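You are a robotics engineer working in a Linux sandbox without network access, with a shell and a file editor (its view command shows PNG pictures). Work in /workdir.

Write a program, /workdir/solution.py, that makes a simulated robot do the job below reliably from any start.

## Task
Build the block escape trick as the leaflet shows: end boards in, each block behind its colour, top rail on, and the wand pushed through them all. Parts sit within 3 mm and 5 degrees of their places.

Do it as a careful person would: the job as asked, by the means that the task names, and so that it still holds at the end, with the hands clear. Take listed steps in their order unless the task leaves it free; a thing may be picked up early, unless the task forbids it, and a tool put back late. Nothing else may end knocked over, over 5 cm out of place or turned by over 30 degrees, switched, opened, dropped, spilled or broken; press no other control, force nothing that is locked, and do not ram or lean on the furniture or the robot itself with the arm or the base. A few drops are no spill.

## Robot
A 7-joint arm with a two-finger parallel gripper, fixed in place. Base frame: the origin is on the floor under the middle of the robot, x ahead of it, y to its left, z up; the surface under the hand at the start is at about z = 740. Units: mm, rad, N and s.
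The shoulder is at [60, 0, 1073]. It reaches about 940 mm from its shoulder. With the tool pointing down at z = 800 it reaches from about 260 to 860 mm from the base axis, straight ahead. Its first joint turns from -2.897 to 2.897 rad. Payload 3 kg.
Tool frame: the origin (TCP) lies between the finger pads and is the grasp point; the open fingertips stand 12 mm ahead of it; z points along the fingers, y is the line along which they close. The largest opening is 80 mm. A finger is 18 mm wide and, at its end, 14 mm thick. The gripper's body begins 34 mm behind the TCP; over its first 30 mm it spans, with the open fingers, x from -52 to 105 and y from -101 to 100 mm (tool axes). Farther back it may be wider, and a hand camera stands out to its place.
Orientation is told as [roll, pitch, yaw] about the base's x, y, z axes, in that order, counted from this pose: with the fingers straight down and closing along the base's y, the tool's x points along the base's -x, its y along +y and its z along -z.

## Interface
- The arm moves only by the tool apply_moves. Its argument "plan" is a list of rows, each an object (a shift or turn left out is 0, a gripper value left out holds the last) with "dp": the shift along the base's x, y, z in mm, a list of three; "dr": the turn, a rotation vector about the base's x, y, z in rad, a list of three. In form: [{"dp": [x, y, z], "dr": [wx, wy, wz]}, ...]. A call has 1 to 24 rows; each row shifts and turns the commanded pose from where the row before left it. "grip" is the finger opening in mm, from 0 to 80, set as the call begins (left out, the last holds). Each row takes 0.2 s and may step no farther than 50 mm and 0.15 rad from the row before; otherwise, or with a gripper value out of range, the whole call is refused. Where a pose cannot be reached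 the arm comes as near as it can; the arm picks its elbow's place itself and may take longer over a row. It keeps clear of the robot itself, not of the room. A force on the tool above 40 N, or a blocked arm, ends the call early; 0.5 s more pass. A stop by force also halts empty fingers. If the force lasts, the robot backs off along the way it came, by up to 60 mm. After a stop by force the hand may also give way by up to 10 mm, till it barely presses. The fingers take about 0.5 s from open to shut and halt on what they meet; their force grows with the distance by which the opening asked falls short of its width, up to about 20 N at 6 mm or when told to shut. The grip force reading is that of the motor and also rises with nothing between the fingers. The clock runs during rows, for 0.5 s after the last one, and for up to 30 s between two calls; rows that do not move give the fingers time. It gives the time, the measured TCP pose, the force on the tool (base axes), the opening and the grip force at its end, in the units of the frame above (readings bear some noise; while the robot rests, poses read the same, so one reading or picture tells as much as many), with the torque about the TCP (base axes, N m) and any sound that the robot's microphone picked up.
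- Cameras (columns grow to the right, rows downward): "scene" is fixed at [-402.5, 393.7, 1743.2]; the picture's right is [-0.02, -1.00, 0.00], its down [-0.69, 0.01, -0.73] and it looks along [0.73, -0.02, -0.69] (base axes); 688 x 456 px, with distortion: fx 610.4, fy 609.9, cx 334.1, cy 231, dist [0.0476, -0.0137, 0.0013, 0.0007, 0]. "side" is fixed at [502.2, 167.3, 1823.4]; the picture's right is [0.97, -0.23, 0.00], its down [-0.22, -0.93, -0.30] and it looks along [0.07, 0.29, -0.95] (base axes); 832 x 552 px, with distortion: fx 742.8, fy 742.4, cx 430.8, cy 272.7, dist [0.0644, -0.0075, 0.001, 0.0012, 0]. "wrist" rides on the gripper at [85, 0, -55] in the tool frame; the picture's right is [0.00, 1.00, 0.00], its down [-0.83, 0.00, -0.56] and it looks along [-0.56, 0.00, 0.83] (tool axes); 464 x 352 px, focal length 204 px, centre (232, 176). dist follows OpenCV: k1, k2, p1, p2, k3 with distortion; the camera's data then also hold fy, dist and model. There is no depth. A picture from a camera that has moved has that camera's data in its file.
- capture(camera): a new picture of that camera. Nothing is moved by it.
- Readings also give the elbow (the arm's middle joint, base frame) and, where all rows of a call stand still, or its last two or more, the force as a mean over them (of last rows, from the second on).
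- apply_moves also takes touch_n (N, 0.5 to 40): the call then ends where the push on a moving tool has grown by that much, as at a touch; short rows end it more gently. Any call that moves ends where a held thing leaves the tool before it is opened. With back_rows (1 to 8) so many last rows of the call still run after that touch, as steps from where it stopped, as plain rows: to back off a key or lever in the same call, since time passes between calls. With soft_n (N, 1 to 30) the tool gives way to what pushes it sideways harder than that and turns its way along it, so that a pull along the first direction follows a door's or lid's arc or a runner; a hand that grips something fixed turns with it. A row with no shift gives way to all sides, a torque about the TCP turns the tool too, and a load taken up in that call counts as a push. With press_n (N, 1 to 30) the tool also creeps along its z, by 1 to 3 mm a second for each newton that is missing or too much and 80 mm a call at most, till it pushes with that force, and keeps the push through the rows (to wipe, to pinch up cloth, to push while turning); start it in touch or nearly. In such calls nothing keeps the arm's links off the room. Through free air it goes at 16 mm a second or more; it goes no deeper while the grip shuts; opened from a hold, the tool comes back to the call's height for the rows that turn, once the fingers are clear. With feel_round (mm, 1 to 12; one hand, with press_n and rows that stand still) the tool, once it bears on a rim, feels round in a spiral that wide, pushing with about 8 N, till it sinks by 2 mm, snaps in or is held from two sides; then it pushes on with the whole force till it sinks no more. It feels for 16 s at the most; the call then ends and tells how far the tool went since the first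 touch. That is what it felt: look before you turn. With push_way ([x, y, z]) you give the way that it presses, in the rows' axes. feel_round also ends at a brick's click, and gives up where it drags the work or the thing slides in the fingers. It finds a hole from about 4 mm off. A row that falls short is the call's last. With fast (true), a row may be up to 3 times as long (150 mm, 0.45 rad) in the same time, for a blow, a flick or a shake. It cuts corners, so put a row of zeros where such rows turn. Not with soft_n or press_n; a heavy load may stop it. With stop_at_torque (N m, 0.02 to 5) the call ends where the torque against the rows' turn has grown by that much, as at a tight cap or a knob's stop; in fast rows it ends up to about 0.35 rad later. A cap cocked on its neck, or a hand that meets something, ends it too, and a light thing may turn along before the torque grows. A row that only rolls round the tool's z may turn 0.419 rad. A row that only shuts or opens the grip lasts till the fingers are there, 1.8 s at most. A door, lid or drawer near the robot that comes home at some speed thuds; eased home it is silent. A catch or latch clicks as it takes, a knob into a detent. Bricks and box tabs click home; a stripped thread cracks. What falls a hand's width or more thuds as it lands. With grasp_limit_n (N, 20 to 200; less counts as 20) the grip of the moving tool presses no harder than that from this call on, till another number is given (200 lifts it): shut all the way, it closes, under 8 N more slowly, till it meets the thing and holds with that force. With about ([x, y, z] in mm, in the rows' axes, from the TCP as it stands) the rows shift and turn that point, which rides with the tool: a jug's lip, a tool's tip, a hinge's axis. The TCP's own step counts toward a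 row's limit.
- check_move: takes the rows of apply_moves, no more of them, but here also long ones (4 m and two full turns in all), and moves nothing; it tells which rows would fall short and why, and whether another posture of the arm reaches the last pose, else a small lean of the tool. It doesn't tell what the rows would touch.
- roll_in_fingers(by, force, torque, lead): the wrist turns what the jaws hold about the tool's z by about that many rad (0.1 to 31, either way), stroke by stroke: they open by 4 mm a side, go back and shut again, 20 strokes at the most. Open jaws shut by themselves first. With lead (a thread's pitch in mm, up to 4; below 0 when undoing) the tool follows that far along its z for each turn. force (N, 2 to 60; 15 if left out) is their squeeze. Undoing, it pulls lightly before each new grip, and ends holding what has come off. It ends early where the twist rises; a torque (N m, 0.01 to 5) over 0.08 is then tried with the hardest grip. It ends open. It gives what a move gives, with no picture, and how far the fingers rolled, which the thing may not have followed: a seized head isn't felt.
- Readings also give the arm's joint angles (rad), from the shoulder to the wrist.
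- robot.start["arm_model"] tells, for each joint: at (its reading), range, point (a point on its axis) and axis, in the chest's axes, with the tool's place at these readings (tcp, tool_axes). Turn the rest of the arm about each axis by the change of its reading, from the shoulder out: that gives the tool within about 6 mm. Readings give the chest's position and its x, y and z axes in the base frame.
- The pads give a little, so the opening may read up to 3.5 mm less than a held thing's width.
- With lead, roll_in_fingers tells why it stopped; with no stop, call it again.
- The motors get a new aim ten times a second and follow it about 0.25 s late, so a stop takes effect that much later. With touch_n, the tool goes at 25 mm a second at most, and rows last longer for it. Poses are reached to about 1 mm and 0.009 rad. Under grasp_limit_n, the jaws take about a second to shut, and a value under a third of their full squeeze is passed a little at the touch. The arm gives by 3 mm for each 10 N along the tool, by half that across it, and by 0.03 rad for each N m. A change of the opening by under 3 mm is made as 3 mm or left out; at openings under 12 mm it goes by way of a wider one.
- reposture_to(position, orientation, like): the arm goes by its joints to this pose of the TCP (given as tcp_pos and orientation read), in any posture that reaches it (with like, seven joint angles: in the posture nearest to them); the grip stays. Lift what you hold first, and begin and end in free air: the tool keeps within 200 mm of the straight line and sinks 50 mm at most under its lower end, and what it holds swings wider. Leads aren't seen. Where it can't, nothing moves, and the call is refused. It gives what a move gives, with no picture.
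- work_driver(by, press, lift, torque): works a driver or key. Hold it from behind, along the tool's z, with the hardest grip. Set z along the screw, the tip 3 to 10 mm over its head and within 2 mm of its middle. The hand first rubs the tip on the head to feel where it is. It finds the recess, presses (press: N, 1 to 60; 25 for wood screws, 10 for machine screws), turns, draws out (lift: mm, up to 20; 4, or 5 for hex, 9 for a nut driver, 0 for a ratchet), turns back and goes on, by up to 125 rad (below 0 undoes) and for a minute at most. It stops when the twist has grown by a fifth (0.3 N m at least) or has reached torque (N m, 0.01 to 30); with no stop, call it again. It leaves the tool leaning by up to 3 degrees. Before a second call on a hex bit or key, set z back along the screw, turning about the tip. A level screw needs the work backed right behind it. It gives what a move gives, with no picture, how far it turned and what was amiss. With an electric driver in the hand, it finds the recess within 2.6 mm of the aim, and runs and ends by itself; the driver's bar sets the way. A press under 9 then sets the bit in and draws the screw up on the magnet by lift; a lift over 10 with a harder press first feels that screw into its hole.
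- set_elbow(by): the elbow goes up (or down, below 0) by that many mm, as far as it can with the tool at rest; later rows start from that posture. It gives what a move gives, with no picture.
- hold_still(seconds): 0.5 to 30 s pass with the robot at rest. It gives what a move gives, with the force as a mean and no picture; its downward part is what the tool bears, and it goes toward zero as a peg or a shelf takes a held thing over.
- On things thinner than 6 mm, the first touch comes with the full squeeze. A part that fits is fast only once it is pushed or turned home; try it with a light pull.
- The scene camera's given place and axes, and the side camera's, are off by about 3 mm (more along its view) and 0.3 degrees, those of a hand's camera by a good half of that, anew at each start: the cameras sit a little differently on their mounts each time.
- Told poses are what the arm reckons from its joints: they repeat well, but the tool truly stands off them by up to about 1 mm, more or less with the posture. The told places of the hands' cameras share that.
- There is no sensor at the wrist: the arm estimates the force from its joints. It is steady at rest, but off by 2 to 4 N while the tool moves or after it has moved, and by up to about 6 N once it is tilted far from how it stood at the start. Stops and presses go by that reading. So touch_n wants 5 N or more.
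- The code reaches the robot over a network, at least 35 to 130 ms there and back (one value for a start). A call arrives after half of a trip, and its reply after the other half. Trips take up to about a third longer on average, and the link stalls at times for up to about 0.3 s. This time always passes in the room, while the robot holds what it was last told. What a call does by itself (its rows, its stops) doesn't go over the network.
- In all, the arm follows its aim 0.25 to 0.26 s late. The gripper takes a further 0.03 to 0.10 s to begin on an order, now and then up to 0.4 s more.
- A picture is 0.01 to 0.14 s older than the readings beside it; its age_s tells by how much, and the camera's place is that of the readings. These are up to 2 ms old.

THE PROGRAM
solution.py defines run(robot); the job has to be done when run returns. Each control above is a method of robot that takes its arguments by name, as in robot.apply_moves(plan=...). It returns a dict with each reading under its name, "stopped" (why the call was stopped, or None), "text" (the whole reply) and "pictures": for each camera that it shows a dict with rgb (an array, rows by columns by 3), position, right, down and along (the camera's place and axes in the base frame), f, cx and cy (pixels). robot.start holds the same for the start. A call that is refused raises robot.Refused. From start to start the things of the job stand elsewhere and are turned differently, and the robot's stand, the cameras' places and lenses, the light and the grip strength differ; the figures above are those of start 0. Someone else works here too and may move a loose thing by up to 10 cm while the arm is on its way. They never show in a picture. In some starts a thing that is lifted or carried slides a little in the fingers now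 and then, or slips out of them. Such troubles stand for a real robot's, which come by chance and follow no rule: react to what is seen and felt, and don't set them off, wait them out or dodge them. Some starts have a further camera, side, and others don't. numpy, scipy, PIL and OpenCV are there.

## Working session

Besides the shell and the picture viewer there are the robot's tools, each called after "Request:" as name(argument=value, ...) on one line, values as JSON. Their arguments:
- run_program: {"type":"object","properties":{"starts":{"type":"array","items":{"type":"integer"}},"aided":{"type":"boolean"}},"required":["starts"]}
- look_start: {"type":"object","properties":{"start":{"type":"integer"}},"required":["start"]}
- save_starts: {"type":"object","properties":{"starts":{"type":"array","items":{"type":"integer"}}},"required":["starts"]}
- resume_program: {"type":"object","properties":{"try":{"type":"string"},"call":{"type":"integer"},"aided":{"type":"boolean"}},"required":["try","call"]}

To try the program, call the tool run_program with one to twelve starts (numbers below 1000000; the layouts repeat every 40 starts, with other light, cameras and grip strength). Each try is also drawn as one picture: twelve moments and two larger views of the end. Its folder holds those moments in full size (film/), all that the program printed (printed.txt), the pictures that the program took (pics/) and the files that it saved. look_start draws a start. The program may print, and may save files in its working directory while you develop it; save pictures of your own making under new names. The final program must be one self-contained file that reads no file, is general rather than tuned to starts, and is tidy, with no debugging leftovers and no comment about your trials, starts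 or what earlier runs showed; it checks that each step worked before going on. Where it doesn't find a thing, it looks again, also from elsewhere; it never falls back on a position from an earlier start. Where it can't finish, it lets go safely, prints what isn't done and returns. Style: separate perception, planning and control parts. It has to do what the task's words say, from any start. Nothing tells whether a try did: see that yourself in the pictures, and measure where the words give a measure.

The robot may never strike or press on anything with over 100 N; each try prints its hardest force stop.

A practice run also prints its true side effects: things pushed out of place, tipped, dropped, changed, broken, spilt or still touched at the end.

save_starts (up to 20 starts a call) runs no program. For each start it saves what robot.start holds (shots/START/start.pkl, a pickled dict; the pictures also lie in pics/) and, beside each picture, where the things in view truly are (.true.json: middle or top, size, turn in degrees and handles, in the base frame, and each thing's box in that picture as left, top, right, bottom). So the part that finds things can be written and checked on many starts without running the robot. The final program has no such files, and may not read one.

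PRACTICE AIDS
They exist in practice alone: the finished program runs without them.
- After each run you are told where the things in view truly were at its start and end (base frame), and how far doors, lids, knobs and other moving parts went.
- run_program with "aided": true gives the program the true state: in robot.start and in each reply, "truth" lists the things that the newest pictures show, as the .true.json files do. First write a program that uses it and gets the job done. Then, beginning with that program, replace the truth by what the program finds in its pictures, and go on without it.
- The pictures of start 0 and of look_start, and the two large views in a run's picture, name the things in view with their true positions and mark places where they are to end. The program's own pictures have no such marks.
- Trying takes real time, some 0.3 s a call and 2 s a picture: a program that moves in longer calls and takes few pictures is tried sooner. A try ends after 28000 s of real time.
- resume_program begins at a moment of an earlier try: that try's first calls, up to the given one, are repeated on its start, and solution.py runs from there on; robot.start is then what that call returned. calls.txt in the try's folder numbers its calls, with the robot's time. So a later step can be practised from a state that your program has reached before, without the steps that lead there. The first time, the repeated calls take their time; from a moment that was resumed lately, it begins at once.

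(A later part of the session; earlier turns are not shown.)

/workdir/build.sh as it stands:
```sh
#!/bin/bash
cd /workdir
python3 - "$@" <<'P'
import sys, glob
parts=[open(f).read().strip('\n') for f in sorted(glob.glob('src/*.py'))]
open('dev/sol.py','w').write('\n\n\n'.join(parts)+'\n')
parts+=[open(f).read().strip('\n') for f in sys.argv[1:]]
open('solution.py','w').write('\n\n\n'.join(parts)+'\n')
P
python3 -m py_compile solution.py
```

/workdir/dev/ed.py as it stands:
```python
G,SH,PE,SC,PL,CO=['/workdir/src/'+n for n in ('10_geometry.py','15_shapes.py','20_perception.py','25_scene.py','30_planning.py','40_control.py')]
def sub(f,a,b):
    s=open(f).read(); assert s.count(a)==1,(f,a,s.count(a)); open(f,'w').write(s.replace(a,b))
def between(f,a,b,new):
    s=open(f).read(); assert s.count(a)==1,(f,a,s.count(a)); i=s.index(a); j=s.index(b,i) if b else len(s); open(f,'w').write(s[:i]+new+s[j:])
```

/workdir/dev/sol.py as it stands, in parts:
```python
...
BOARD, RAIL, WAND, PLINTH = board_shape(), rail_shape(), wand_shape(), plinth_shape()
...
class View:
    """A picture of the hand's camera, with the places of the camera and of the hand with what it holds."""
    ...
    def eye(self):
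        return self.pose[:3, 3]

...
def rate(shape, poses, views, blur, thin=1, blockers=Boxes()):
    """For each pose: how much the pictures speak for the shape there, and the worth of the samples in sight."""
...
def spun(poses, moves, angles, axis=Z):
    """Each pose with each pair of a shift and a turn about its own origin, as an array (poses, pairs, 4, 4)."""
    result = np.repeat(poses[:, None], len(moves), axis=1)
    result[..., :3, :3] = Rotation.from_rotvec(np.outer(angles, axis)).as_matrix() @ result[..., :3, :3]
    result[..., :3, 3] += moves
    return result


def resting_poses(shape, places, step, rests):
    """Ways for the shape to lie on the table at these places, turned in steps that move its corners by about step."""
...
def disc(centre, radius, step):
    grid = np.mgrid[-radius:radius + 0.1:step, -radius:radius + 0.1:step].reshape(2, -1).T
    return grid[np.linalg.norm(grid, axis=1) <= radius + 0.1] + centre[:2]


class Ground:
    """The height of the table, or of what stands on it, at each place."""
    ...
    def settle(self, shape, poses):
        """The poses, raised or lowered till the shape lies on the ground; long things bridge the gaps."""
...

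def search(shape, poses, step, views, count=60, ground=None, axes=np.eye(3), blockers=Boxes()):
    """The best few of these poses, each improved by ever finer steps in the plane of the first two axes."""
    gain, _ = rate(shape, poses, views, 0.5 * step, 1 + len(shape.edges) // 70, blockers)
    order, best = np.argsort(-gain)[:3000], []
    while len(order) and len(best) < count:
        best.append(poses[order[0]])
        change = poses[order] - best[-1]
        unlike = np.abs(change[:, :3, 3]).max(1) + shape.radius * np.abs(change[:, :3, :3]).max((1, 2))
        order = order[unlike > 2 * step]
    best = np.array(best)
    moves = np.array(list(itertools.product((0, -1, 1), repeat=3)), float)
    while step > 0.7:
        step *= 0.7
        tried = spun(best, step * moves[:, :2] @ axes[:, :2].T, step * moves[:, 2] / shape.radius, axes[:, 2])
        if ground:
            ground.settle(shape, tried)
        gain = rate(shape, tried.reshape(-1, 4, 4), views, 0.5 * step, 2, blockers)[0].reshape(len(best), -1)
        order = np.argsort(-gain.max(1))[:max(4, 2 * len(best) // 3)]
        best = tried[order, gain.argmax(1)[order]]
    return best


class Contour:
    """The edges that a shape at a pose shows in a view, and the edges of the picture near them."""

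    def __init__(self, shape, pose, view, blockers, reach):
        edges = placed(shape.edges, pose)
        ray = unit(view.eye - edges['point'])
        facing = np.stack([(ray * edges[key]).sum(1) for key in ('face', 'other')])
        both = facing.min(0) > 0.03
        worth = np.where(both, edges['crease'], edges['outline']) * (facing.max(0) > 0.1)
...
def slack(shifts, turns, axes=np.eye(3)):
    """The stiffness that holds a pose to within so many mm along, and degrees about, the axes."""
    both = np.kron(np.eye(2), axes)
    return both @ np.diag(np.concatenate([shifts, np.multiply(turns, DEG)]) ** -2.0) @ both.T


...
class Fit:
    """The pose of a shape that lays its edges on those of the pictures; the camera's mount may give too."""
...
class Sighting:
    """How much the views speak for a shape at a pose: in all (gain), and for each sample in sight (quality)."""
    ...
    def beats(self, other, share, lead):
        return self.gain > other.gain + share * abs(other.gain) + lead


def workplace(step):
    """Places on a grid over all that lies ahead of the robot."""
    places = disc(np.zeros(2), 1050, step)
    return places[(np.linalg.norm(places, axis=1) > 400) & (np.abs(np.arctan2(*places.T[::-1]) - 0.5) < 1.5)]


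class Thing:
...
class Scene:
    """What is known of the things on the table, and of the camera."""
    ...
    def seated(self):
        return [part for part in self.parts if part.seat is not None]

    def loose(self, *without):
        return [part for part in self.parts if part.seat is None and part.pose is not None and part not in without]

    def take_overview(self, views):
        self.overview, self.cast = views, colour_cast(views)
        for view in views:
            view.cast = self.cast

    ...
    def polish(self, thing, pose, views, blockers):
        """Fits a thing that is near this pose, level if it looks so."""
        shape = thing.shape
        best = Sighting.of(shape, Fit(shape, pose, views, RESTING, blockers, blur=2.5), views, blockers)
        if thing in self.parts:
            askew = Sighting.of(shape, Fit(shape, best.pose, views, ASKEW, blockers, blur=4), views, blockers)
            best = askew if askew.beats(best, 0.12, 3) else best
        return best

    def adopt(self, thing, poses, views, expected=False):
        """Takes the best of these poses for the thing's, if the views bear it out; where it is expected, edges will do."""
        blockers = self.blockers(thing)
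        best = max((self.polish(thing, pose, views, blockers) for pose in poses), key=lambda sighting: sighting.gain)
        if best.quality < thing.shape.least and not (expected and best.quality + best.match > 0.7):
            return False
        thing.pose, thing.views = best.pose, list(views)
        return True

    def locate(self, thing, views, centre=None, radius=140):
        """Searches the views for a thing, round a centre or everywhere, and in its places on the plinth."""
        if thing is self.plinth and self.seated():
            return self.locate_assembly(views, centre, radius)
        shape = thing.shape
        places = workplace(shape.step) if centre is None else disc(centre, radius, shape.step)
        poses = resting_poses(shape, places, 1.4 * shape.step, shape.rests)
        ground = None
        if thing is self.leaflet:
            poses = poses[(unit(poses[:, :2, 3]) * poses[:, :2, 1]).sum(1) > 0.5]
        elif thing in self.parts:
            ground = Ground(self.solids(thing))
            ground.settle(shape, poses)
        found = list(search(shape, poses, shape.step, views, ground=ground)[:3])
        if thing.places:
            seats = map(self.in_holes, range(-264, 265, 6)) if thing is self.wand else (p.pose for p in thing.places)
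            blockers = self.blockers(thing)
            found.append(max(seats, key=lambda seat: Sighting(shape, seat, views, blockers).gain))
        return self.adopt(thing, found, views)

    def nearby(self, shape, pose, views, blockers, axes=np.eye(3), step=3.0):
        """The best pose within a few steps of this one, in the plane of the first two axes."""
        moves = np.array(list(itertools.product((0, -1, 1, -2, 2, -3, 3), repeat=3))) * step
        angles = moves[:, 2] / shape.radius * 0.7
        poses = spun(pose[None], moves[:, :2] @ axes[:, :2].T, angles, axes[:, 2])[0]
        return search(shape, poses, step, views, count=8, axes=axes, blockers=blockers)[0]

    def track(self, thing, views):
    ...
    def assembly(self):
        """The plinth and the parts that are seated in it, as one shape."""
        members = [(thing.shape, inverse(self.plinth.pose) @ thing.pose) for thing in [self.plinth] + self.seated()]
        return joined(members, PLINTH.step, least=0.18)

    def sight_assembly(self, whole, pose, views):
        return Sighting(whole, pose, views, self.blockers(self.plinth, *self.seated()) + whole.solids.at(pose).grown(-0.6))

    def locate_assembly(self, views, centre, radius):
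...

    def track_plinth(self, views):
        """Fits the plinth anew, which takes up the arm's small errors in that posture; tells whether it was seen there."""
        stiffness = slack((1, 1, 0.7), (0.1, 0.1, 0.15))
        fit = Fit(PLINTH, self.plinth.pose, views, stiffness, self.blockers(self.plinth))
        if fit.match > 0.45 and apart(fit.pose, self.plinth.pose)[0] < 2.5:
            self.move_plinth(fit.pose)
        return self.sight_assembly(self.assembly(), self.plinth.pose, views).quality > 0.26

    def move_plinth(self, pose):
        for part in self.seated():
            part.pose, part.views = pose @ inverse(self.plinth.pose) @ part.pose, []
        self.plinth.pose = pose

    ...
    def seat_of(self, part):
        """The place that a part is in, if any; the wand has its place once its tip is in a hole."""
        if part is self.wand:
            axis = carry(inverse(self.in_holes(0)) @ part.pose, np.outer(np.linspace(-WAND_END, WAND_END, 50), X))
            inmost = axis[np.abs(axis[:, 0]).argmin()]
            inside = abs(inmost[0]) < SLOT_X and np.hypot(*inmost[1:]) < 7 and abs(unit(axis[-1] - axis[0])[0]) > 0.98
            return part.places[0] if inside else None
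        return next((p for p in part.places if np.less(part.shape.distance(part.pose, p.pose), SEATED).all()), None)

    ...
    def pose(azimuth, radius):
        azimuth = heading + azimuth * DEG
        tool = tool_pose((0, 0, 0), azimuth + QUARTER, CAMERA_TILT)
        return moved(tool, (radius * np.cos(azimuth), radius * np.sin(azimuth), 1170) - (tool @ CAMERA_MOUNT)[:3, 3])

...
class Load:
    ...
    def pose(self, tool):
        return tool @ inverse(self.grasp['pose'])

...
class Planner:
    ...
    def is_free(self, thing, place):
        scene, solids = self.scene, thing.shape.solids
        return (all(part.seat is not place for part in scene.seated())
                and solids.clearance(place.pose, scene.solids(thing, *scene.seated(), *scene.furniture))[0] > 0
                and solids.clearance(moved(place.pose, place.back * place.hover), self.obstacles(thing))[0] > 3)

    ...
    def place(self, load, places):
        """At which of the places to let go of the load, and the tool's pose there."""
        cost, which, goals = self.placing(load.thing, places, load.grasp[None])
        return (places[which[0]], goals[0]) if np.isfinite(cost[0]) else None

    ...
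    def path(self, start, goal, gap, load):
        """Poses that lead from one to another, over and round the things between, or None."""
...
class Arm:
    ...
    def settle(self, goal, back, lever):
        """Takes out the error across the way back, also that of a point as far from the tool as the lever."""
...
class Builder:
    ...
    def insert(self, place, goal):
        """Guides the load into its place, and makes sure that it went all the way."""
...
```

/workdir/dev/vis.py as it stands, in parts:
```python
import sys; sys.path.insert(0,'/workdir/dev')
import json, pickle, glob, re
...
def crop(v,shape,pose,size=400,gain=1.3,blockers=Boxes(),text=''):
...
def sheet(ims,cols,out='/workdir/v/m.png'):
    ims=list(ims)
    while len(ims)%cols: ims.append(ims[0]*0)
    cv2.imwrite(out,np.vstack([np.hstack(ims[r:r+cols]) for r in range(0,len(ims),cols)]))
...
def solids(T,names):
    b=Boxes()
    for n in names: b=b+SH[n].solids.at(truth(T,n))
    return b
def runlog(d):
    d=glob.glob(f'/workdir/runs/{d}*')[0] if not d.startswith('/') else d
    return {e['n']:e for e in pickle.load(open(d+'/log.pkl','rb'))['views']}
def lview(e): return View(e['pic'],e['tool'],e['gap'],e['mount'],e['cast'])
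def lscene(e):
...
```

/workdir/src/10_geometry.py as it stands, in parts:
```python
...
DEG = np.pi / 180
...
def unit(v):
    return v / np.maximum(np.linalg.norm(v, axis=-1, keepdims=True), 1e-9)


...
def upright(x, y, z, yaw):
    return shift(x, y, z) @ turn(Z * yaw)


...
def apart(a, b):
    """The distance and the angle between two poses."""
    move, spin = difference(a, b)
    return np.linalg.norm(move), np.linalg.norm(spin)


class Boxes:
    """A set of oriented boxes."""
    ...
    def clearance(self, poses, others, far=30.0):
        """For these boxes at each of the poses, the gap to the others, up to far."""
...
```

View /workdir/start0/pics/000_side.png

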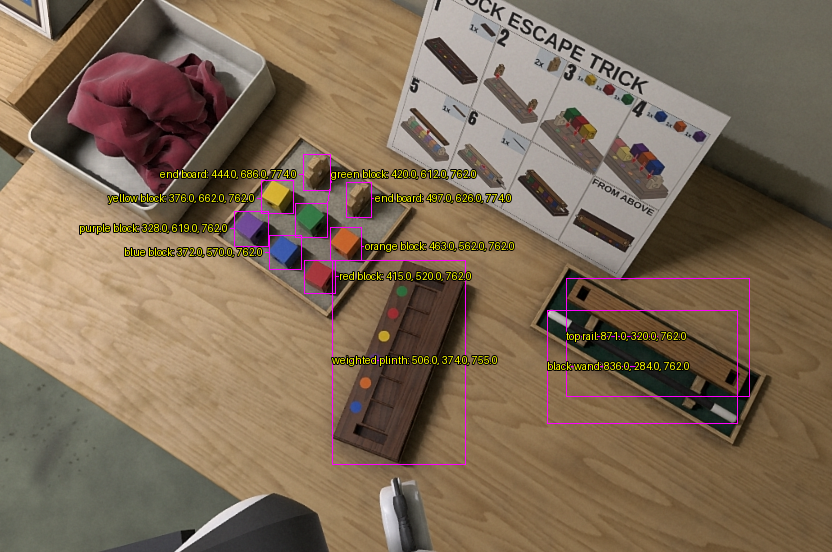

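```bash
cd /workdir; cat > /tmp/e1.py <<'E'
import sys; sys.path.insert(0,'/workdir/dev')
from ed import *
between(PE,'def search(shape','class Contour','''def distinct(shape, poses, gain, count, spacing):
    """The best of the poses, none of them near a better one."""
    order, best = np.argsort(-gain)[:6000], []
    while len(order) and len(best) < count:
        best.append(poses[order[0]])
        change = poses[order] - best[-1]
        unlike = np.abs(change[:, :3, 3]).max(1) + shape.radius * np.abs(change[:, :3, :3]).max((1, 2))
        order = order[unlike > spacing]
    return np.array(best)


def search(shape, poses, step, views, ground=None, axes=np.eye(3), blockers=Boxes()):
    """The best few of these poses, each improved by ever finer steps in the plane of the first two axes."""
    gain, _ = rate(shape, poses, views, 0.5 * step, 1 + len(shape.edges) // 70, blockers)
    count = np.clip(len(poses) // 200, 8, 600)
    best = distinct(shape, poses, gain, count, 2 * step)
    moves = np.array(list(itertools.product((0, -1, 1), repeat=3)), float)
    while step > 0.7:
        step, count = 0.7 * step, max(count // 2, 5)
        tried = spun(best, step * moves[:, :2] @ axes[:, :2].T, step * moves[:, 2] / shape.radius, axes[:, 2])
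        if ground:
            ground.settle(shape, tried)
        gain = rate(shape, tried.reshape(-1, 4, 4), views, 0.5 * step, 2, blockers)[0].reshape(len(best), -1)
        best = distinct(shape, tried[range(len(best)), gain.argmax(1)], gain.max(1), count, 4)
    return best


''')
sub(SC,"search(shape, poses, step, views, count=8, axes=axes","search(shape, poses, step, views, axes=axes")
between(SC,'    def adopt(','    def nearby(','''    def adopt(self, thing, poses, views, expected=False):
        """Takes the best of these poses for the thing's, if the views bear it out; a seated part is kept to the first."""
        blockers = self.blockers(thing)
        sightings = [self.polish(thing, pose, views, blockers) for pose in poses]
        best = max(sightings, key=lambda sighting: sighting.gain)
        if thing.seat and not best.beats(sightings[0], 0.4, 4):
            best = sightings[0]
        tests = best.quality > thing.shape.least, best.quality + best.match > (0.66 if thing in self.parts else 0.5)
        if not (any(tests) if expected else all(tests)):
            return False
        thing.pose, thing.views = best.pose, list(views)
        return True

    def locate(self, thing, views, centre=None, radius=140):
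        """Searches the views for a thing, round a centre or everywhere, and in its places on the plinth."""
        if thing is self.plinth and self.seated():
            return self.locate_assembly(views, centre, radius)
        shape, others = thing.shape, self.solids(thing)
        places = workplace(shape.step) if centre is None else disc(centre, radius, shape.step)
        poses = resting_poses(shape, places, 1.4 * shape.step, shape.rests)
        if thing is self.leaflet:
            poses = poses[(unit(poses[:, :2, 3]) * poses[:, :2, 1]).sum(1) > 0.5]
        if thing in self.parts:
            ground = Ground(others)
            found = search(shape, ground.settle(shape, poses), shape.step, views, ground)
            found = list(found[shape.solids.clearance(found, others) > -7][:4])
        else:
            found = list(search(shape, poses, shape.step, views)[:3])
        seats = [place.pose for place in self.vacant(thing)]
        if seats:
            seats = map(self.in_holes, range(-264, 265, 6)) if thing is self.wand else seats
            blockers = self.blockers(thing)
            found.append(max(seats, key=lambda seat: Sighting(shape, seat, views, blockers).gain))
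        return bool(found) and self.adopt(thing, found, views)

''')
sub(SC,'''    def loose(self''','''    def vacant(self, part):
        """Those of a part's places that no other part is in."""
        return [place for place in part.places if all(other.seat is not place for other in self.parts if other is not part)]

    def loose(self''')
sub(SC,"next((p for p in part.places if np.less","next((p for p in self.vacant(part) if np.less")
between(SC,'    def track_plinth(','    def move_plinth','''    def track_plinth(self, views):
        """Fits the plinth anew, which takes up the arm's small errors in that posture; tells whether it may be there."""
        stiffness = slack((1, 1, 0.7), (0.1, 0.1, 0.15))
        fit = Fit(PLINTH, self.plinth.pose, views, stiffness, self.blockers(self.plinth))
        if fit.match > 0.45 and apart(fit.pose, self.plinth.pose)[0] < 2.5:
            self.move_plinth(fit.pose)
        sighting = self.sight_assembly(self.assembly(), self.plinth.pose, views)
        return sighting.sight < 40 or sighting.quality > 0.2

''')
sub(PL,'''        return (all(part.seat is not place for part in scene.seated())
                and solids''','''        return (all(part.seat is not place for part in scene.seated())
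                and solids''')
E
python3 /tmp/e1.py && ./build.sh dev/hook.py
cat > dev/t14.py <<'E'
from vis import *
import time
def tb(e): return [upright(*t['centre'],t['yaw']*DEG) for t in e['truth'] if t['name']=='end board' and t.get('tilt',0)<3]
for d in sorted(glob.glob('/workdir/runs/01[12]_*/log.pkl')):
    run=d.split('/')[-2]; L=runlog(run)
    pairs=[(9,10)]+([(n,n+1) for n in (17,45,47,49,51,53,55,57,59,61,63,65,67,69,71,73,75,77,79,81)] if run=='012_start11' else [])
    for ns in pairs:
        e=L[ns[1]+1 if ns==(9,10) else ns[1]]; sc=lscene(e); vs=[lview(L[n]) for n in ns]
        T=[]
        for n in ns:
            for p in tb(L[n]):
                if not any(apart(p,q)[0]<5 for q in T): T.append(p)
        v=vs[1]; ray=v.pose[:3,:3]@[0,-.15,1]; c=v.eye+ray*(755-v.eye[2])/ray[2]
        if ns==(9,10): c=sc.block_tray.pose[:3,3]
        sc.boards[0].pose=sc.boards[1].pose=None
        ph=Thing('phantom',BOARD); sc.parts.append(ph); t0=time.time(); out='in range %d'%sum(np.linalg.norm(p[:2,3]-c[:2])<150 for p in T)
        for t in sc.boards+[ph]:
            if not sc.locate(t,vs,c): break
            s=sc.polish(t,t.pose,vs,sc.blockers(t))
            out+=' | g%.0f q%.2f m%.2f d%.1f up%.1f'%(s.gain,s.quality,s.match,min([apart(s.pose,q)[0] for q in T]+[999]),abs(s.pose[2,2]))
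        print(run[4:],ns,out,'%.1f'%(time.time()-t0),flush=True)
E
cd dev; python3 t14.py
```

```text
start0 (9, 10) in range 2 | g53 q0.26 m0.62 d0.6 up1.0 | g50 q0.22 m0.53 d0.8 up1.0 9.7
start5 (9, 10) in range 2 | g59 q0.30 m0.61 d1.0 up1.0 | g51 q0.24 m0.52 d0.9 up1.0 10.7
start11 (9, 10) in range 2 | g64 q0.28 m0.66 d0.6 up1.0 | g48 q0.24 m0.60 d1.0 up1.0 11.0
start11 (17, 18) in range 0 3.4
start11 (45, 46) in range 1 3.5
start11 (47, 48) in range 1 3.6
start11 (49, 50) in range 1 3.6
start11 (51, 52) in range 1 3.6
start11 (53, 54) in range 1 3.2
start11 (55, 56) in range 0 3.4
start11 (57, 58) in range 0 3.0
start11 (59, 60) in range 0 3.2
start11 (61, 62) in range 1 3.3
start11 (63, 64) in range 1 3.4
start11 (65, 66) in range 1 3.4
start11 (67, 68) in range 0 3.4
start11 (69, 70) in range 1 2.8
start11 (71, 72) in range 0 2.1
start11 (73, 74) in range 0 3.2
start11 (75, 76) in range 0 | g28 q0.28 m0.50 d444.3 up0.2 6.7
start11 (77, 78) in range 0 3.8
start11 (79, 80) in range 0 | g42 q0.25 m0.47 d458.6 up0.0 6.8
start11 (81, 82) in range 0 | g36 q0.23 m0.45 d444.3 up0.0 7.3
start14 (9, 10) in range 2 | g55 q0.24 m0.53 d0.8 up1.0 | g54 q0.27 m0.64 d1.0 up1.0 8.8
start22 (9, 10) in range 2 | g63 q0.31 m0.73 d0.7 up1.0 | g53 q0.23 m0.62 d0.8 up1.0 8.8
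start23 (9, 10) in range 2 | g69 q0.35 m0.71 d0.7 up1.0 | g64 q0.28 m0.63 d0.5 up1.0 9.5
```

```bash
cd /workdir; cat > /tmp/e1.py <<'E'
import sys; sys.path.insert(0,'/workdir/dev')
from ed import *
sub(SC,'''        shape, others = thing.shape, self.solids(thing)
''','''        shape = thing.shape
''')
sub(SC,'''            ground = Ground(others)
''','''            ground = Ground(self.solids(thing, *self.loose()))
''')
sub(SC,"clearance(found, others) > -7]","clearance(found, self.solids(thing)) > -7]")
E
python3 /tmp/e1.py && ./build.sh dev/hook.py
cd dev; sed -i 's/for n in (17,45,47,49,51,53,55,57,59,61,63,65,67,69,71,73,75,77,79,81)/for n in (75,79,81)/' t14.py; python3 t14.py
cat > t15.py <<'E'
from vis import *
import time,resource
# replay of the start of a run: survey, find parts
for d in sorted(glob.glob('/workdir/runs/01[12]_*/log.pkl')):
    run=d.split('/')[-2]; L=runlog(run); e=L[11]; ref=lscene(e); sc=Scene(); t0=time.time()
    ov=[View(L[n]['pic'],L[n]['tool'],L[n]['gap'],e['mount'],e['cast']) for n in (1,2,3,4)]; sc.take_overview(ov); out=''
    for t,r in zip(sc.furniture,ref.furniture):
        ok=sc.locate(t,ov)
        if ok: s=sc.polish(t,t.pose,ov,sc.blockers(t)); out+=' %s q%.2f m%.2f d%.0f'%(t.name[:7],s.quality,s.match,apart(t.pose,r.pose)[0])
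        else: out+=' %s NONE'%t.name
    for t,r in zip(sc.parts[-2:],ref.parts[-2:]):
        ok=sc.locate(t,ov,sc.wand_tray.pose[:3,3],60)
        if ok: s=sc.polish(t,t.pose,ov,sc.blockers(t)); out+=' %s q%.2f m%.2f d%.0f'%(t.name[:7],s.quality,s.match,apart(t.pose,r.pose)[0])
        else: out+=' %s NONE'%t.name
    vs=[lview(L[n]) for n in (9,10)]; qs=[]
    for t,r in zip(sc.parts[:6],ref.parts[:6]):
        ok=sc.locate(t,vs,sc.block_tray.pose[:3,3])
        if ok: s=sc.polish(t,t.pose,vs,sc.blockers(t)); qs.append((s.quality,s.match,apart(t.pose,r.pose)[0]))
        else: out+=' %s NONE'%t.name
    print(run,out,'blocks',np.min(qs,0)[:2],np.max(qs,0)[2].round(1),'%.0fs %dMB'%(time.time()-t0,resource.getrusage(0).ru_maxrss/1024),flush=True)
E
python3 t15.py
```

```text
start0 (9, 10) in range 2 | g53 q0.26 m0.62 d0.6 up1.0 | g50 q0.22 m0.53 d0.8 up1.0 9.7
start5 (9, 10) in range 2 | g59 q0.30 m0.61 d1.0 up1.0 | g51 q0.24 m0.52 d0.9 up1.0 9.0
start11 (9, 10) in range 2 | g64 q0.28 m0.66 d0.6 up1.0 | g48 q0.24 m0.60 d0.9 up1.0 8.3
start11 (75, 76) in range 0 | g28 q0.28 m0.50 d444.3 up0.2 5.4
start11 (79, 80) in range 0 | g42 q0.29 m0.50 d466.0 up0.1 5.7
start11 (81, 82) in range 0 | g36 q0.23 m0.45 d444.3 up0.0 5.6
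start14 (9, 10) in range 2 | g55 q0.24 m0.53 d0.8 up1.0 | g54 q0.27 m0.64 d1.0 up1.0 8.6
start22 (9, 10) in range 2 | g63 q0.31 m0.73 d0.7 up1.0 | g53 q0.23 m0.62 d0.8 up1.0 8.8
start23 (9, 10) in range 2 | g69 q0.35 m0.71 d0.7 up1.0 | g64 q0.28 m0.63 d0.5 up1.0 8.6
011_start0  plinth q0.53 m0.70 d0 block t q0.47 m0.76 d0 wand tr q0.45 m0.78 d0 basket q0.61 m0.97 d0 leaflet q0.67 m0.91 d3 top rai q0.47 m0.54 d0 wand q0.45 m0.64 d0 blocks [0.43 0.63] 0.1 13s 284MB
011_start5  plinth q0.50 m0.66 d1 block t q0.45 m0.75 d0 wand tr q0.40 m0.58 d1 basket q0.67 m0.92 d1 leaflet q0.65 m0.86 d0 top rai q0.59 m0.69 d0 wand q0.40 m0.49 d1 blocks [0.39 0.58] 0.1 13s 340MB
012_start11  plinth q0.57 m0.77 d1 block t q0.52 m0.79 d1 wand tr q0.47 m0.82 d0 basket q0.58 m0.97 d0 leaflet q0.48 m0.51 d5 top rai q0.45 m0.62 d0 wand q0.43 m0.61 d0 blocks [0.4  0.73] 0.1 14s 398MB
012_start14  plinth q0.56 m0.70 d1 block t q0.46 m0.73 d0 wand tr q0.39 m0.79 d1 basket q0.53 m0.97 d1 leaflet q0.64 m0.81 d3 top rai q0.61 m0.69 d0 wand q0.38 m0.53 d1 blocks [0.42 0.62] 0.1 15s 414MB
012_start22  plinth q0.59 m0.74 d0 block t q0.48 m0.75 d1 wand tr q0.42 m0.76 d0 basket q0.59 m0.88 d0 leaflet q0.64 m0.86 d2 top rai q0.54 m0.61 d0 wand q0.40 m0.60 d0 blocks [0.41 0.68] 0.2 15s 414MB
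012_start23  plinth q0.57 m0.82 d0 block t q0.49 m0.75 d0 wand tr q0.45 m0.83 d0 basket q0.67 m0.78 d2 leaflet q0.47 m0.70 d1 top rai q0.47 m0.64 d0 wand q0.44 m0.67 d0 blocks [0.4 0.7] 0.1 15s 414MB
```

```bash
cd /workdir/dev; cat > t16.py <<'E'
from vis import *
L=runlog('012_start11'); ims=[]
for ns in ((75,76),(79,80)):
    e=L[ns[1]]; sc=lscene(e); vs=[lview(L[n]) for n in ns]
    v=vs[1]; ray=v.pose[:3,:3]@[0,-.15,1]; c=v.eye+ray*(755-v.eye[2])/ray[2]
    t=sc.boards[0]; sc.boards[0].pose=sc.boards[1].pose=None
    print(sc.locate(t,vs,c), t.pose[:3,3], sc.rail.pose[:3,3], BOARD.solids.clearance(t.pose,sc.solids(t)))
    ims+=[crop(v,BOARD,t.pose,300) for v in vs]
sheet(ims,4)
E
python3 t16.py
```

```text
True [792.33 306.91 763.96] [716.66 467.89 761.71] [-0.52]
True [837.61 353.96 746.83] [716.66 467.89 761.71] [0.09]
```

View /workdir/v/m.png

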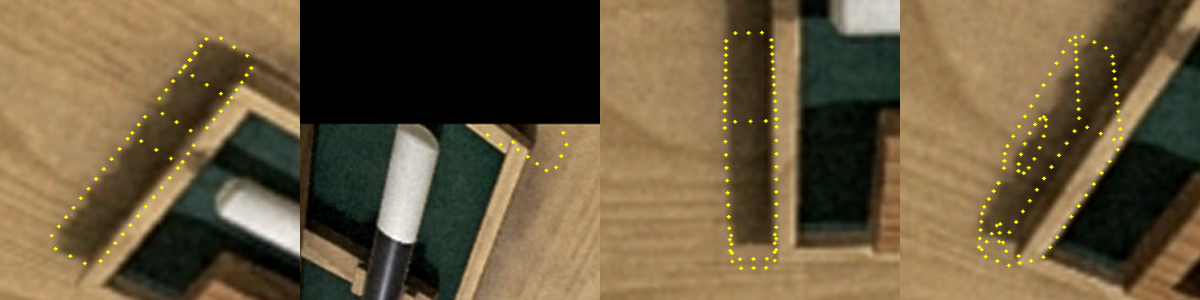

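```bash
cd /workdir; grep -n -i -A14 "SEIZE wand" runs/012_start14/hook.txt | cut -c1-220 | head -40; grep -n -i -A10 "SEIZE wand" runs/012_start23/hook.txt | cut -c1-220 | head -30; grep -n -B6 -A12 "SEIZE top rail" runs/012_start22/hook.txt | cut -c1-220 | head -40
```

```text
256:[767s c511 p107] SEIZE wand w12 gap26 at [ 5.  -0.7  3.9] r740 tw122 p-1 ro10 read 10.4 off [-0.1 -0.   0. ] [-0.  -0.4  0. ]
257-[770s c513 p107] HUNT plinth
258-[778s c517 p109] locate plinth True [563.4 -78.1 754. ] q123/0.48 err [-0.6 -0.1 -1. ] -0.2
259-[778s c517 p109] SETBACK in travel : there is no clear way 
260-[781s c518 p109]    STOP None ['out of reach, approached as far as the arm can: row 1'] [564.5, -173.5, 985.2] [-1.6, 0.7, 0.5] 10.4 [0.6, 0.18, -1.004, 2.159, 0.387, 0.997, -2.218]
261-[781s c518 p109] HUNT plinth
262-[788s c522 p111] locate plinth True [563.5 -78.2 753.9] q121/0.47 err [-0.5 -0.2 -1.1] -0.2
263-[788s c522 p111] SETBACK in travel : there is no clear way 
264-[790s c523 p111]    STOP None ['out of reach, approached as far as the arm can: row 1'] [565.0, -174.1, 985.0] [-0.2, 1.4, -0.9] 10.4 [0.649, 0.197, -1.054, 2.159, 0.396, 0.998, -2.234]
265-[790s c523 p111] HUNT plinth
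266-[797s c527 p113] locate plinth True [563.2 -78.  753.9] q106/0.44 err [-0.8  0.  -1.1] 0.0
267-[797s c527 p113] SETBACK in travel : there is no clear way 
268-[800s c528 p113]    STOP None ['out of reach, approached as far as the arm can: row 1'] [565.1, -174.1, 985.3] [-0.7, 0.2, -0.1] 10.4 [0.271, 0.124, -0.658, 2.164, 0.283, 0.969, -2.15]
269-[800s c528 p113] HUNT plinth
270-[807s c532 p115] locate plinth True [563.5 -78.4 754.2] q117/0.47 err [-0.5 -0.4 -0.8] -0.3
125:[456s c255 p59] SEIZE wand w12 gap26 at [-5.  -0.7  3.9] r729 tw106 p-0 ro10 read 10.6 off [-0.7 -0.  -0.1] [-0.  -0.1  0. ]
126-[459s c257 p59] HUNT plinth
127-[467s c261 p61] locate plinth True [405.9 428.9 754.8] q52/0.43 err [-0.1 -0.1 -0.2] 0.1
128-[467s c261 p61] SETBACK in travel : there is no clear way 
129-[470s c262 p61]    STOP None ['out of reach, approached as far as the arm can: row 1'] [488.1, 382.9, 985.5] [0.8, 0.2, 0.4] 10.6 [1.543, 0.33, -0.918, 2.002, 0.487, 1.068, -2.265]
130-[470s c262 p61] HUNT plinth
131-[477s c266 p63] locate plinth True [406.2 428.9 755.2] q50/0.41 err [ 0.2 -0.1  0.2] 0.1
132-[477s c266 p63] SETBACK in travel : there is no clear way 
133-[479s c267 p63]    STOP None ['out of reach, approached as far as the arm can: row 1'] [489.5, 382.4, 985.3] [-0.2, -0.5, 0.7] 10.6 [1.442, 0.293, -0.803, 2.007, 0.429, 1.04, -2.22]
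134-[479s c267 p63] HUNT plinth
135-[487s c271 p65] locate plinth True [406.3 428.9 755.2] q48/0.39 err [ 0.3 -0.1  0.2] 0.0
97-[350s c190 p42]   track end board True [-0.7 -0.   0. ] [ 0.1 -0.   0.4] q34/0.23 err [ 0.7 -0.3  0.4] -0.5 SEAT [-0.2 -0.2  0.5] [ 0.  -0.1  0.3]
98-[350s c190 p42]   track end board True [0.  0.3 0. ] [ 0.1 -0.1  1.2] q38/0.27 err [ 0.6 -0.3  0.4] 0.9 SEAT [-0.2  0.4  0.2] [ 0.1 -0.1  0.7]
99-[350s c190 p42] SETBACK in carry_on : there is no way to take hold of the top rail 
100-[350s c190 p42] HUNT top rail
101-[376s c195 p44] locate top rail True [888.8 291.7 761.6] q259/0.64 err [-0.2 -0.3 -0.4] 0.2
102-[389s c197 p45]   track top rail True [0.1 0.1 0.2] [-0.1  0.1 -0.1] q95/0.56 err [-0.4 -0.3 -0.1] 0.1 
103:[403s c200 p45] SEIZE top rail w40 gap46 at [121.4   1.7   7.7] r838 tw-75 p-10 ro12 read 38.8 off [ 0.5 -0.   1.5] [-0.  -0.1  0. ]
104-[405s c202 p45] SETBACK in deliver : there is nowhere to set the top rail down 
105-[412s c203 p45] SETBACK in deliver : there is nowhere to set the top rail down 
106-[412s c203 p45] SETBACK in deliver : there is nowhere to set the top rail down 
107-[412s c203 p45] SETBACK in deliver : there is nowhere to set the top rail down 
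108-[412s c203 p45] SETBACK in deliver : there is nowhere to set the top rail down 
109-[412s c203 p45] SETBACK in deliver : there is nowhere to set the top rail down 
110-[412s c203 p45] SETBACK in deliver : there is nowhere to set the top rail down 
111-[412s c203 p45] SETBACK in deliver : there is nowhere to set the top rail down 
112-[412s c203 p45] SETBACK in deliver : there is nowhere to set the top rail down 
113-[412s c203 p45] SETBACK in deliver : there is nowhere to set the top rail down 
114-[412s c203 p45] SETBACK in deliver : there is nowhere to set the top rail down 
115-[412s c203 p45] SETBACK in deliver : there is nowhere to set the top rail down 
```

```bash
cd /workdir; cat dev/top.py; cd dev; python3 top.py 14 23 22 0 26 20
```

```text
from plantest import *
COL={'yellow':(0,220,255),'red':(0,0,255),'green':(0,200,0),'blue':(255,80,0),'orange':(0,130,255),'purple':(200,0,160)}
def top(sc,title,k=0.5,extra=None):
    W=int(1250*k); im=np.full((W,W,3),255,np.uint8)
    def px(p): return np.stack([(1000-p[...,1])*k,(1100-p[...,0])*k],-1)
    for r in (800,): cv2.circle(im,tuple(px(np.array([60,0.])).astype(int).tolist()),int(r*k),(200,200,200),1)
    def draw(b,col):
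        for c in b.corners().reshape(-1,8,3): cv2.polylines(im,[cv2.convexHull(np.round(px(c)*16).astype(np.int32))],True,col,1,cv2.LINE_AA,4)
    draw(Boxes(ROOM.poses[1:],ROOM.halves[1:]),(0,0,0))
    for t in sc.furniture+sc.parts:
        if t.pose is not None: draw(t.shape.solids.at(t.pose),COL.get(t.name.split()[0],(60,60,60)))
    for t in sc.blocks.values(): cv2.line(im,*[tuple(np.round(q).astype(int).tolist()) for q in px(carry(t.pose,[(-16,0,0),(16,0,0)]))],(0,0,0),1,cv2.LINE_AA)
    cv2.line(im,*[tuple(np.round(q).astype(int).tolist()) for q in px(carry(sc.plinth.pose,[(-430,0,0),(430,0,0)]))],(255,160,160),1,cv2.LINE_AA)
    if extra is not None: draw(extra,(0,0,255))
    cv2.putText(im,title,(5,20),0,0.7,(0,0,0),1)
    return im
if __name__=='__main__':
    sheet([top(make(int(s))[0],s) for s in sys.argv[1:]],3)
```

View /workdir/v/m.png

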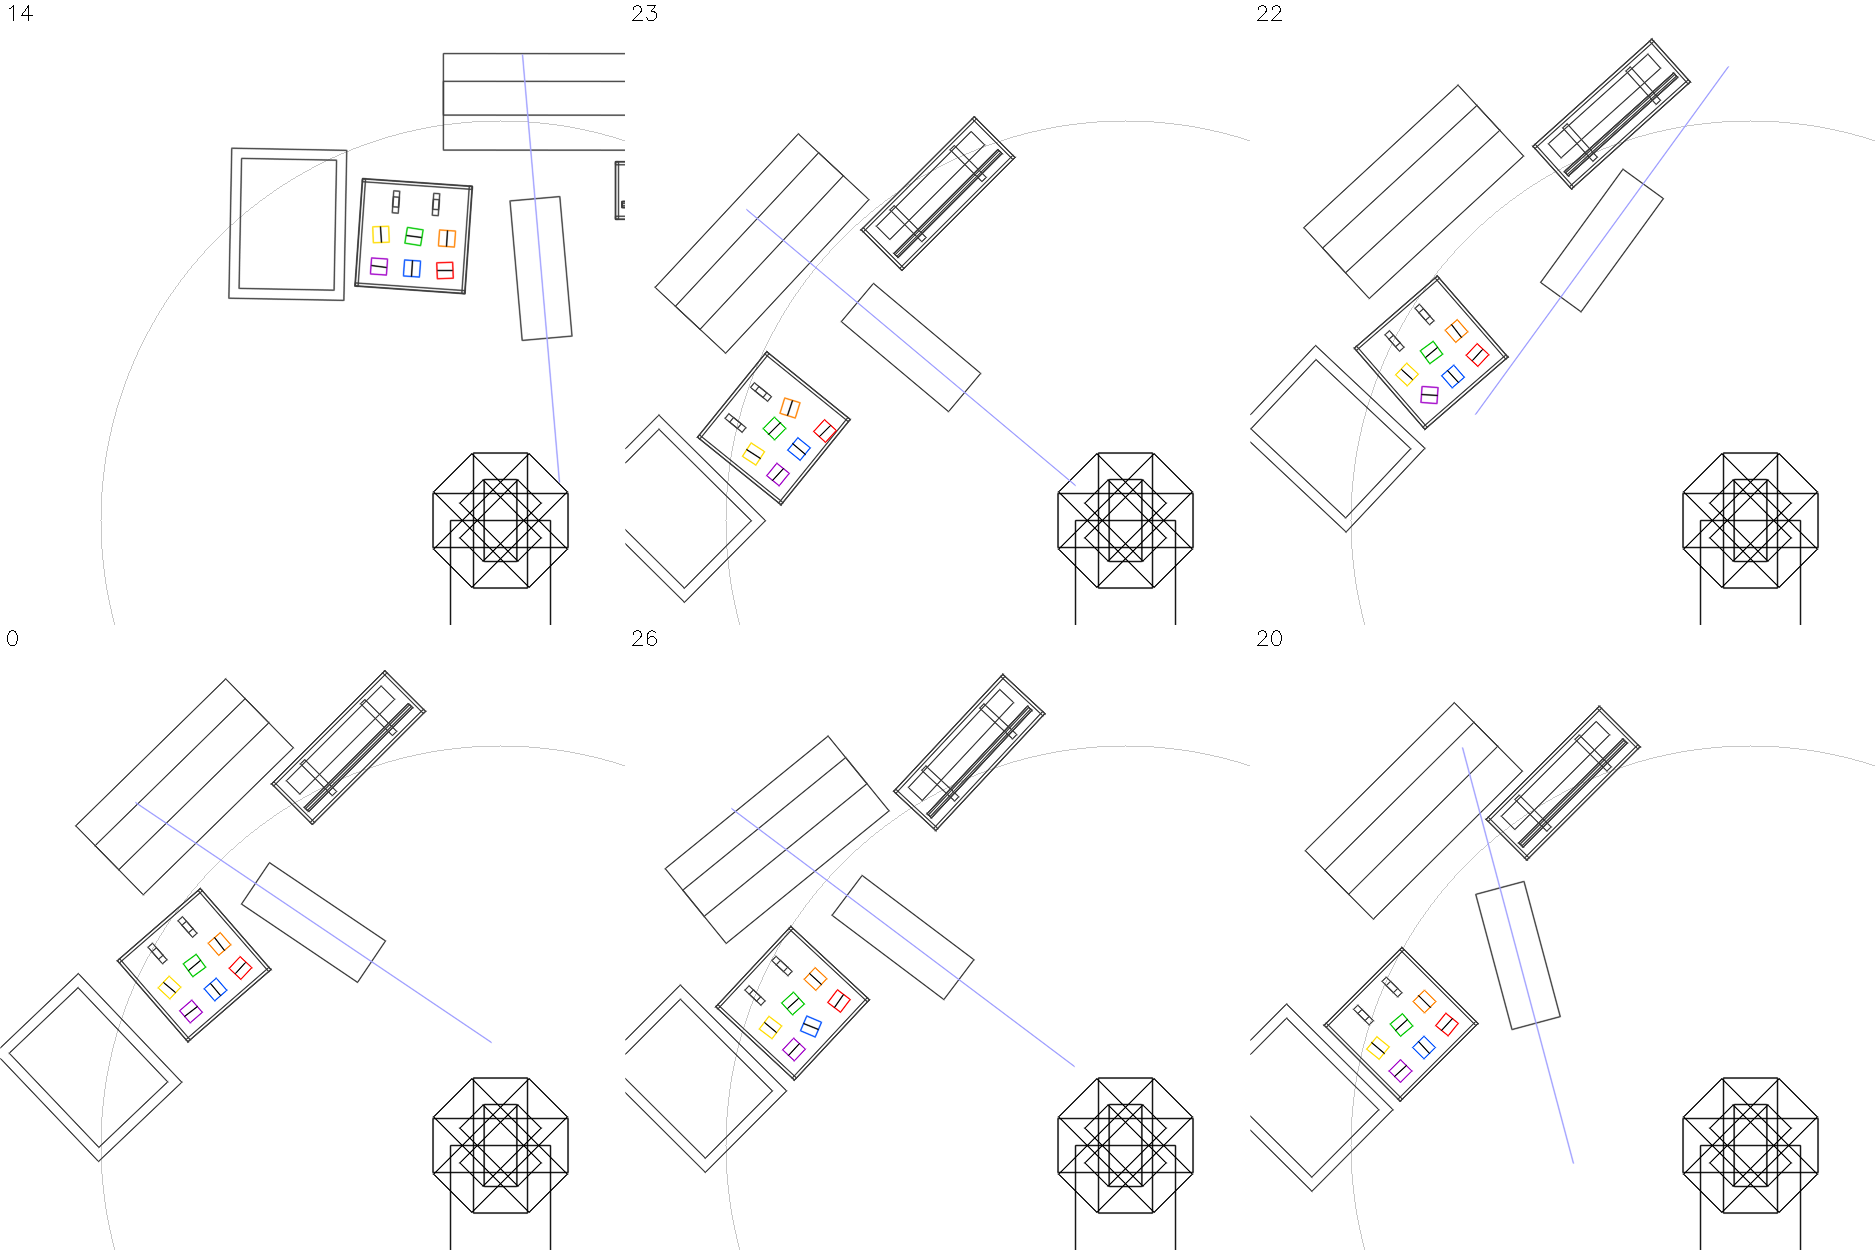

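```bash
cd /workdir; ls runs/012_start22 runs/012_start22/film; tail -n 25 runs/012_start22/hook.txt | cut -c1-200 | tail -8; cat runs/012_start22/printed.txt; tail -12 runs/012_start22/calls.txt; grep -n "top rail" runs/011_start0/hook.txt | cut -c1-200 | head -20; tail -5 runs/012_start0/calls.txt
```

```text
runs/012_start22:
calls.txt
film
film.png
hook.txt
log.pkl
pics
printed.txt
solution.py

runs/012_start22/film:
00_0s.png
01_28s.png
02_62s.png
03_79s.png
04_106s.png
05_126s.png
06_158s.png
07_190s.png
08_241s.png
09_287s.png
10_372s.png
11_450s.png
[412s c203 p45] SETBACK in deliver : there is nowhere to set the top rail down 
[412s c203 p45] SETBACK in deliver : there is nowhere to set the top rail down 
[412s c203 p45] SETBACK in deliver : there is nowhere to set the top rail down 
[412s c203 p45] SETBACK in deliver : there is nowhere to set the top rail down 
[412s c203 p45] SETBACK in deliver : there is nowhere to set the top rail down 
[412s c203 p45] SETBACK in deliver : there is nowhere to set the top rail down 
[412s c203 p45] SETBACK in deliver : there is nowhere to set the top rail down 
[450s c207 p45] cpu 300
Not finished: there is nowhere to set the top rail down. Not in place: top rail, wand.
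196 388.6 s apply_moves
197 388.9 s capture
198 398.8 s apply_moves
199 401.2 s apply_moves
200 402.9 s apply_moves
201 404.0 s apply_moves
202 405.4 s apply_moves
203 411.8 s apply_moves
204 445.8 s apply_moves
205 447.6 s apply_moves
206 449.3 s apply_moves
207 450.2 s apply_moves
154 281.4 s apply_moves
155 281.7 s capture
156 287.6 s apply_moves
157 288.7 s apply_moves
158 289.0 s capturegrep: runs/011_start0/hook.txt: No such file or directory
```

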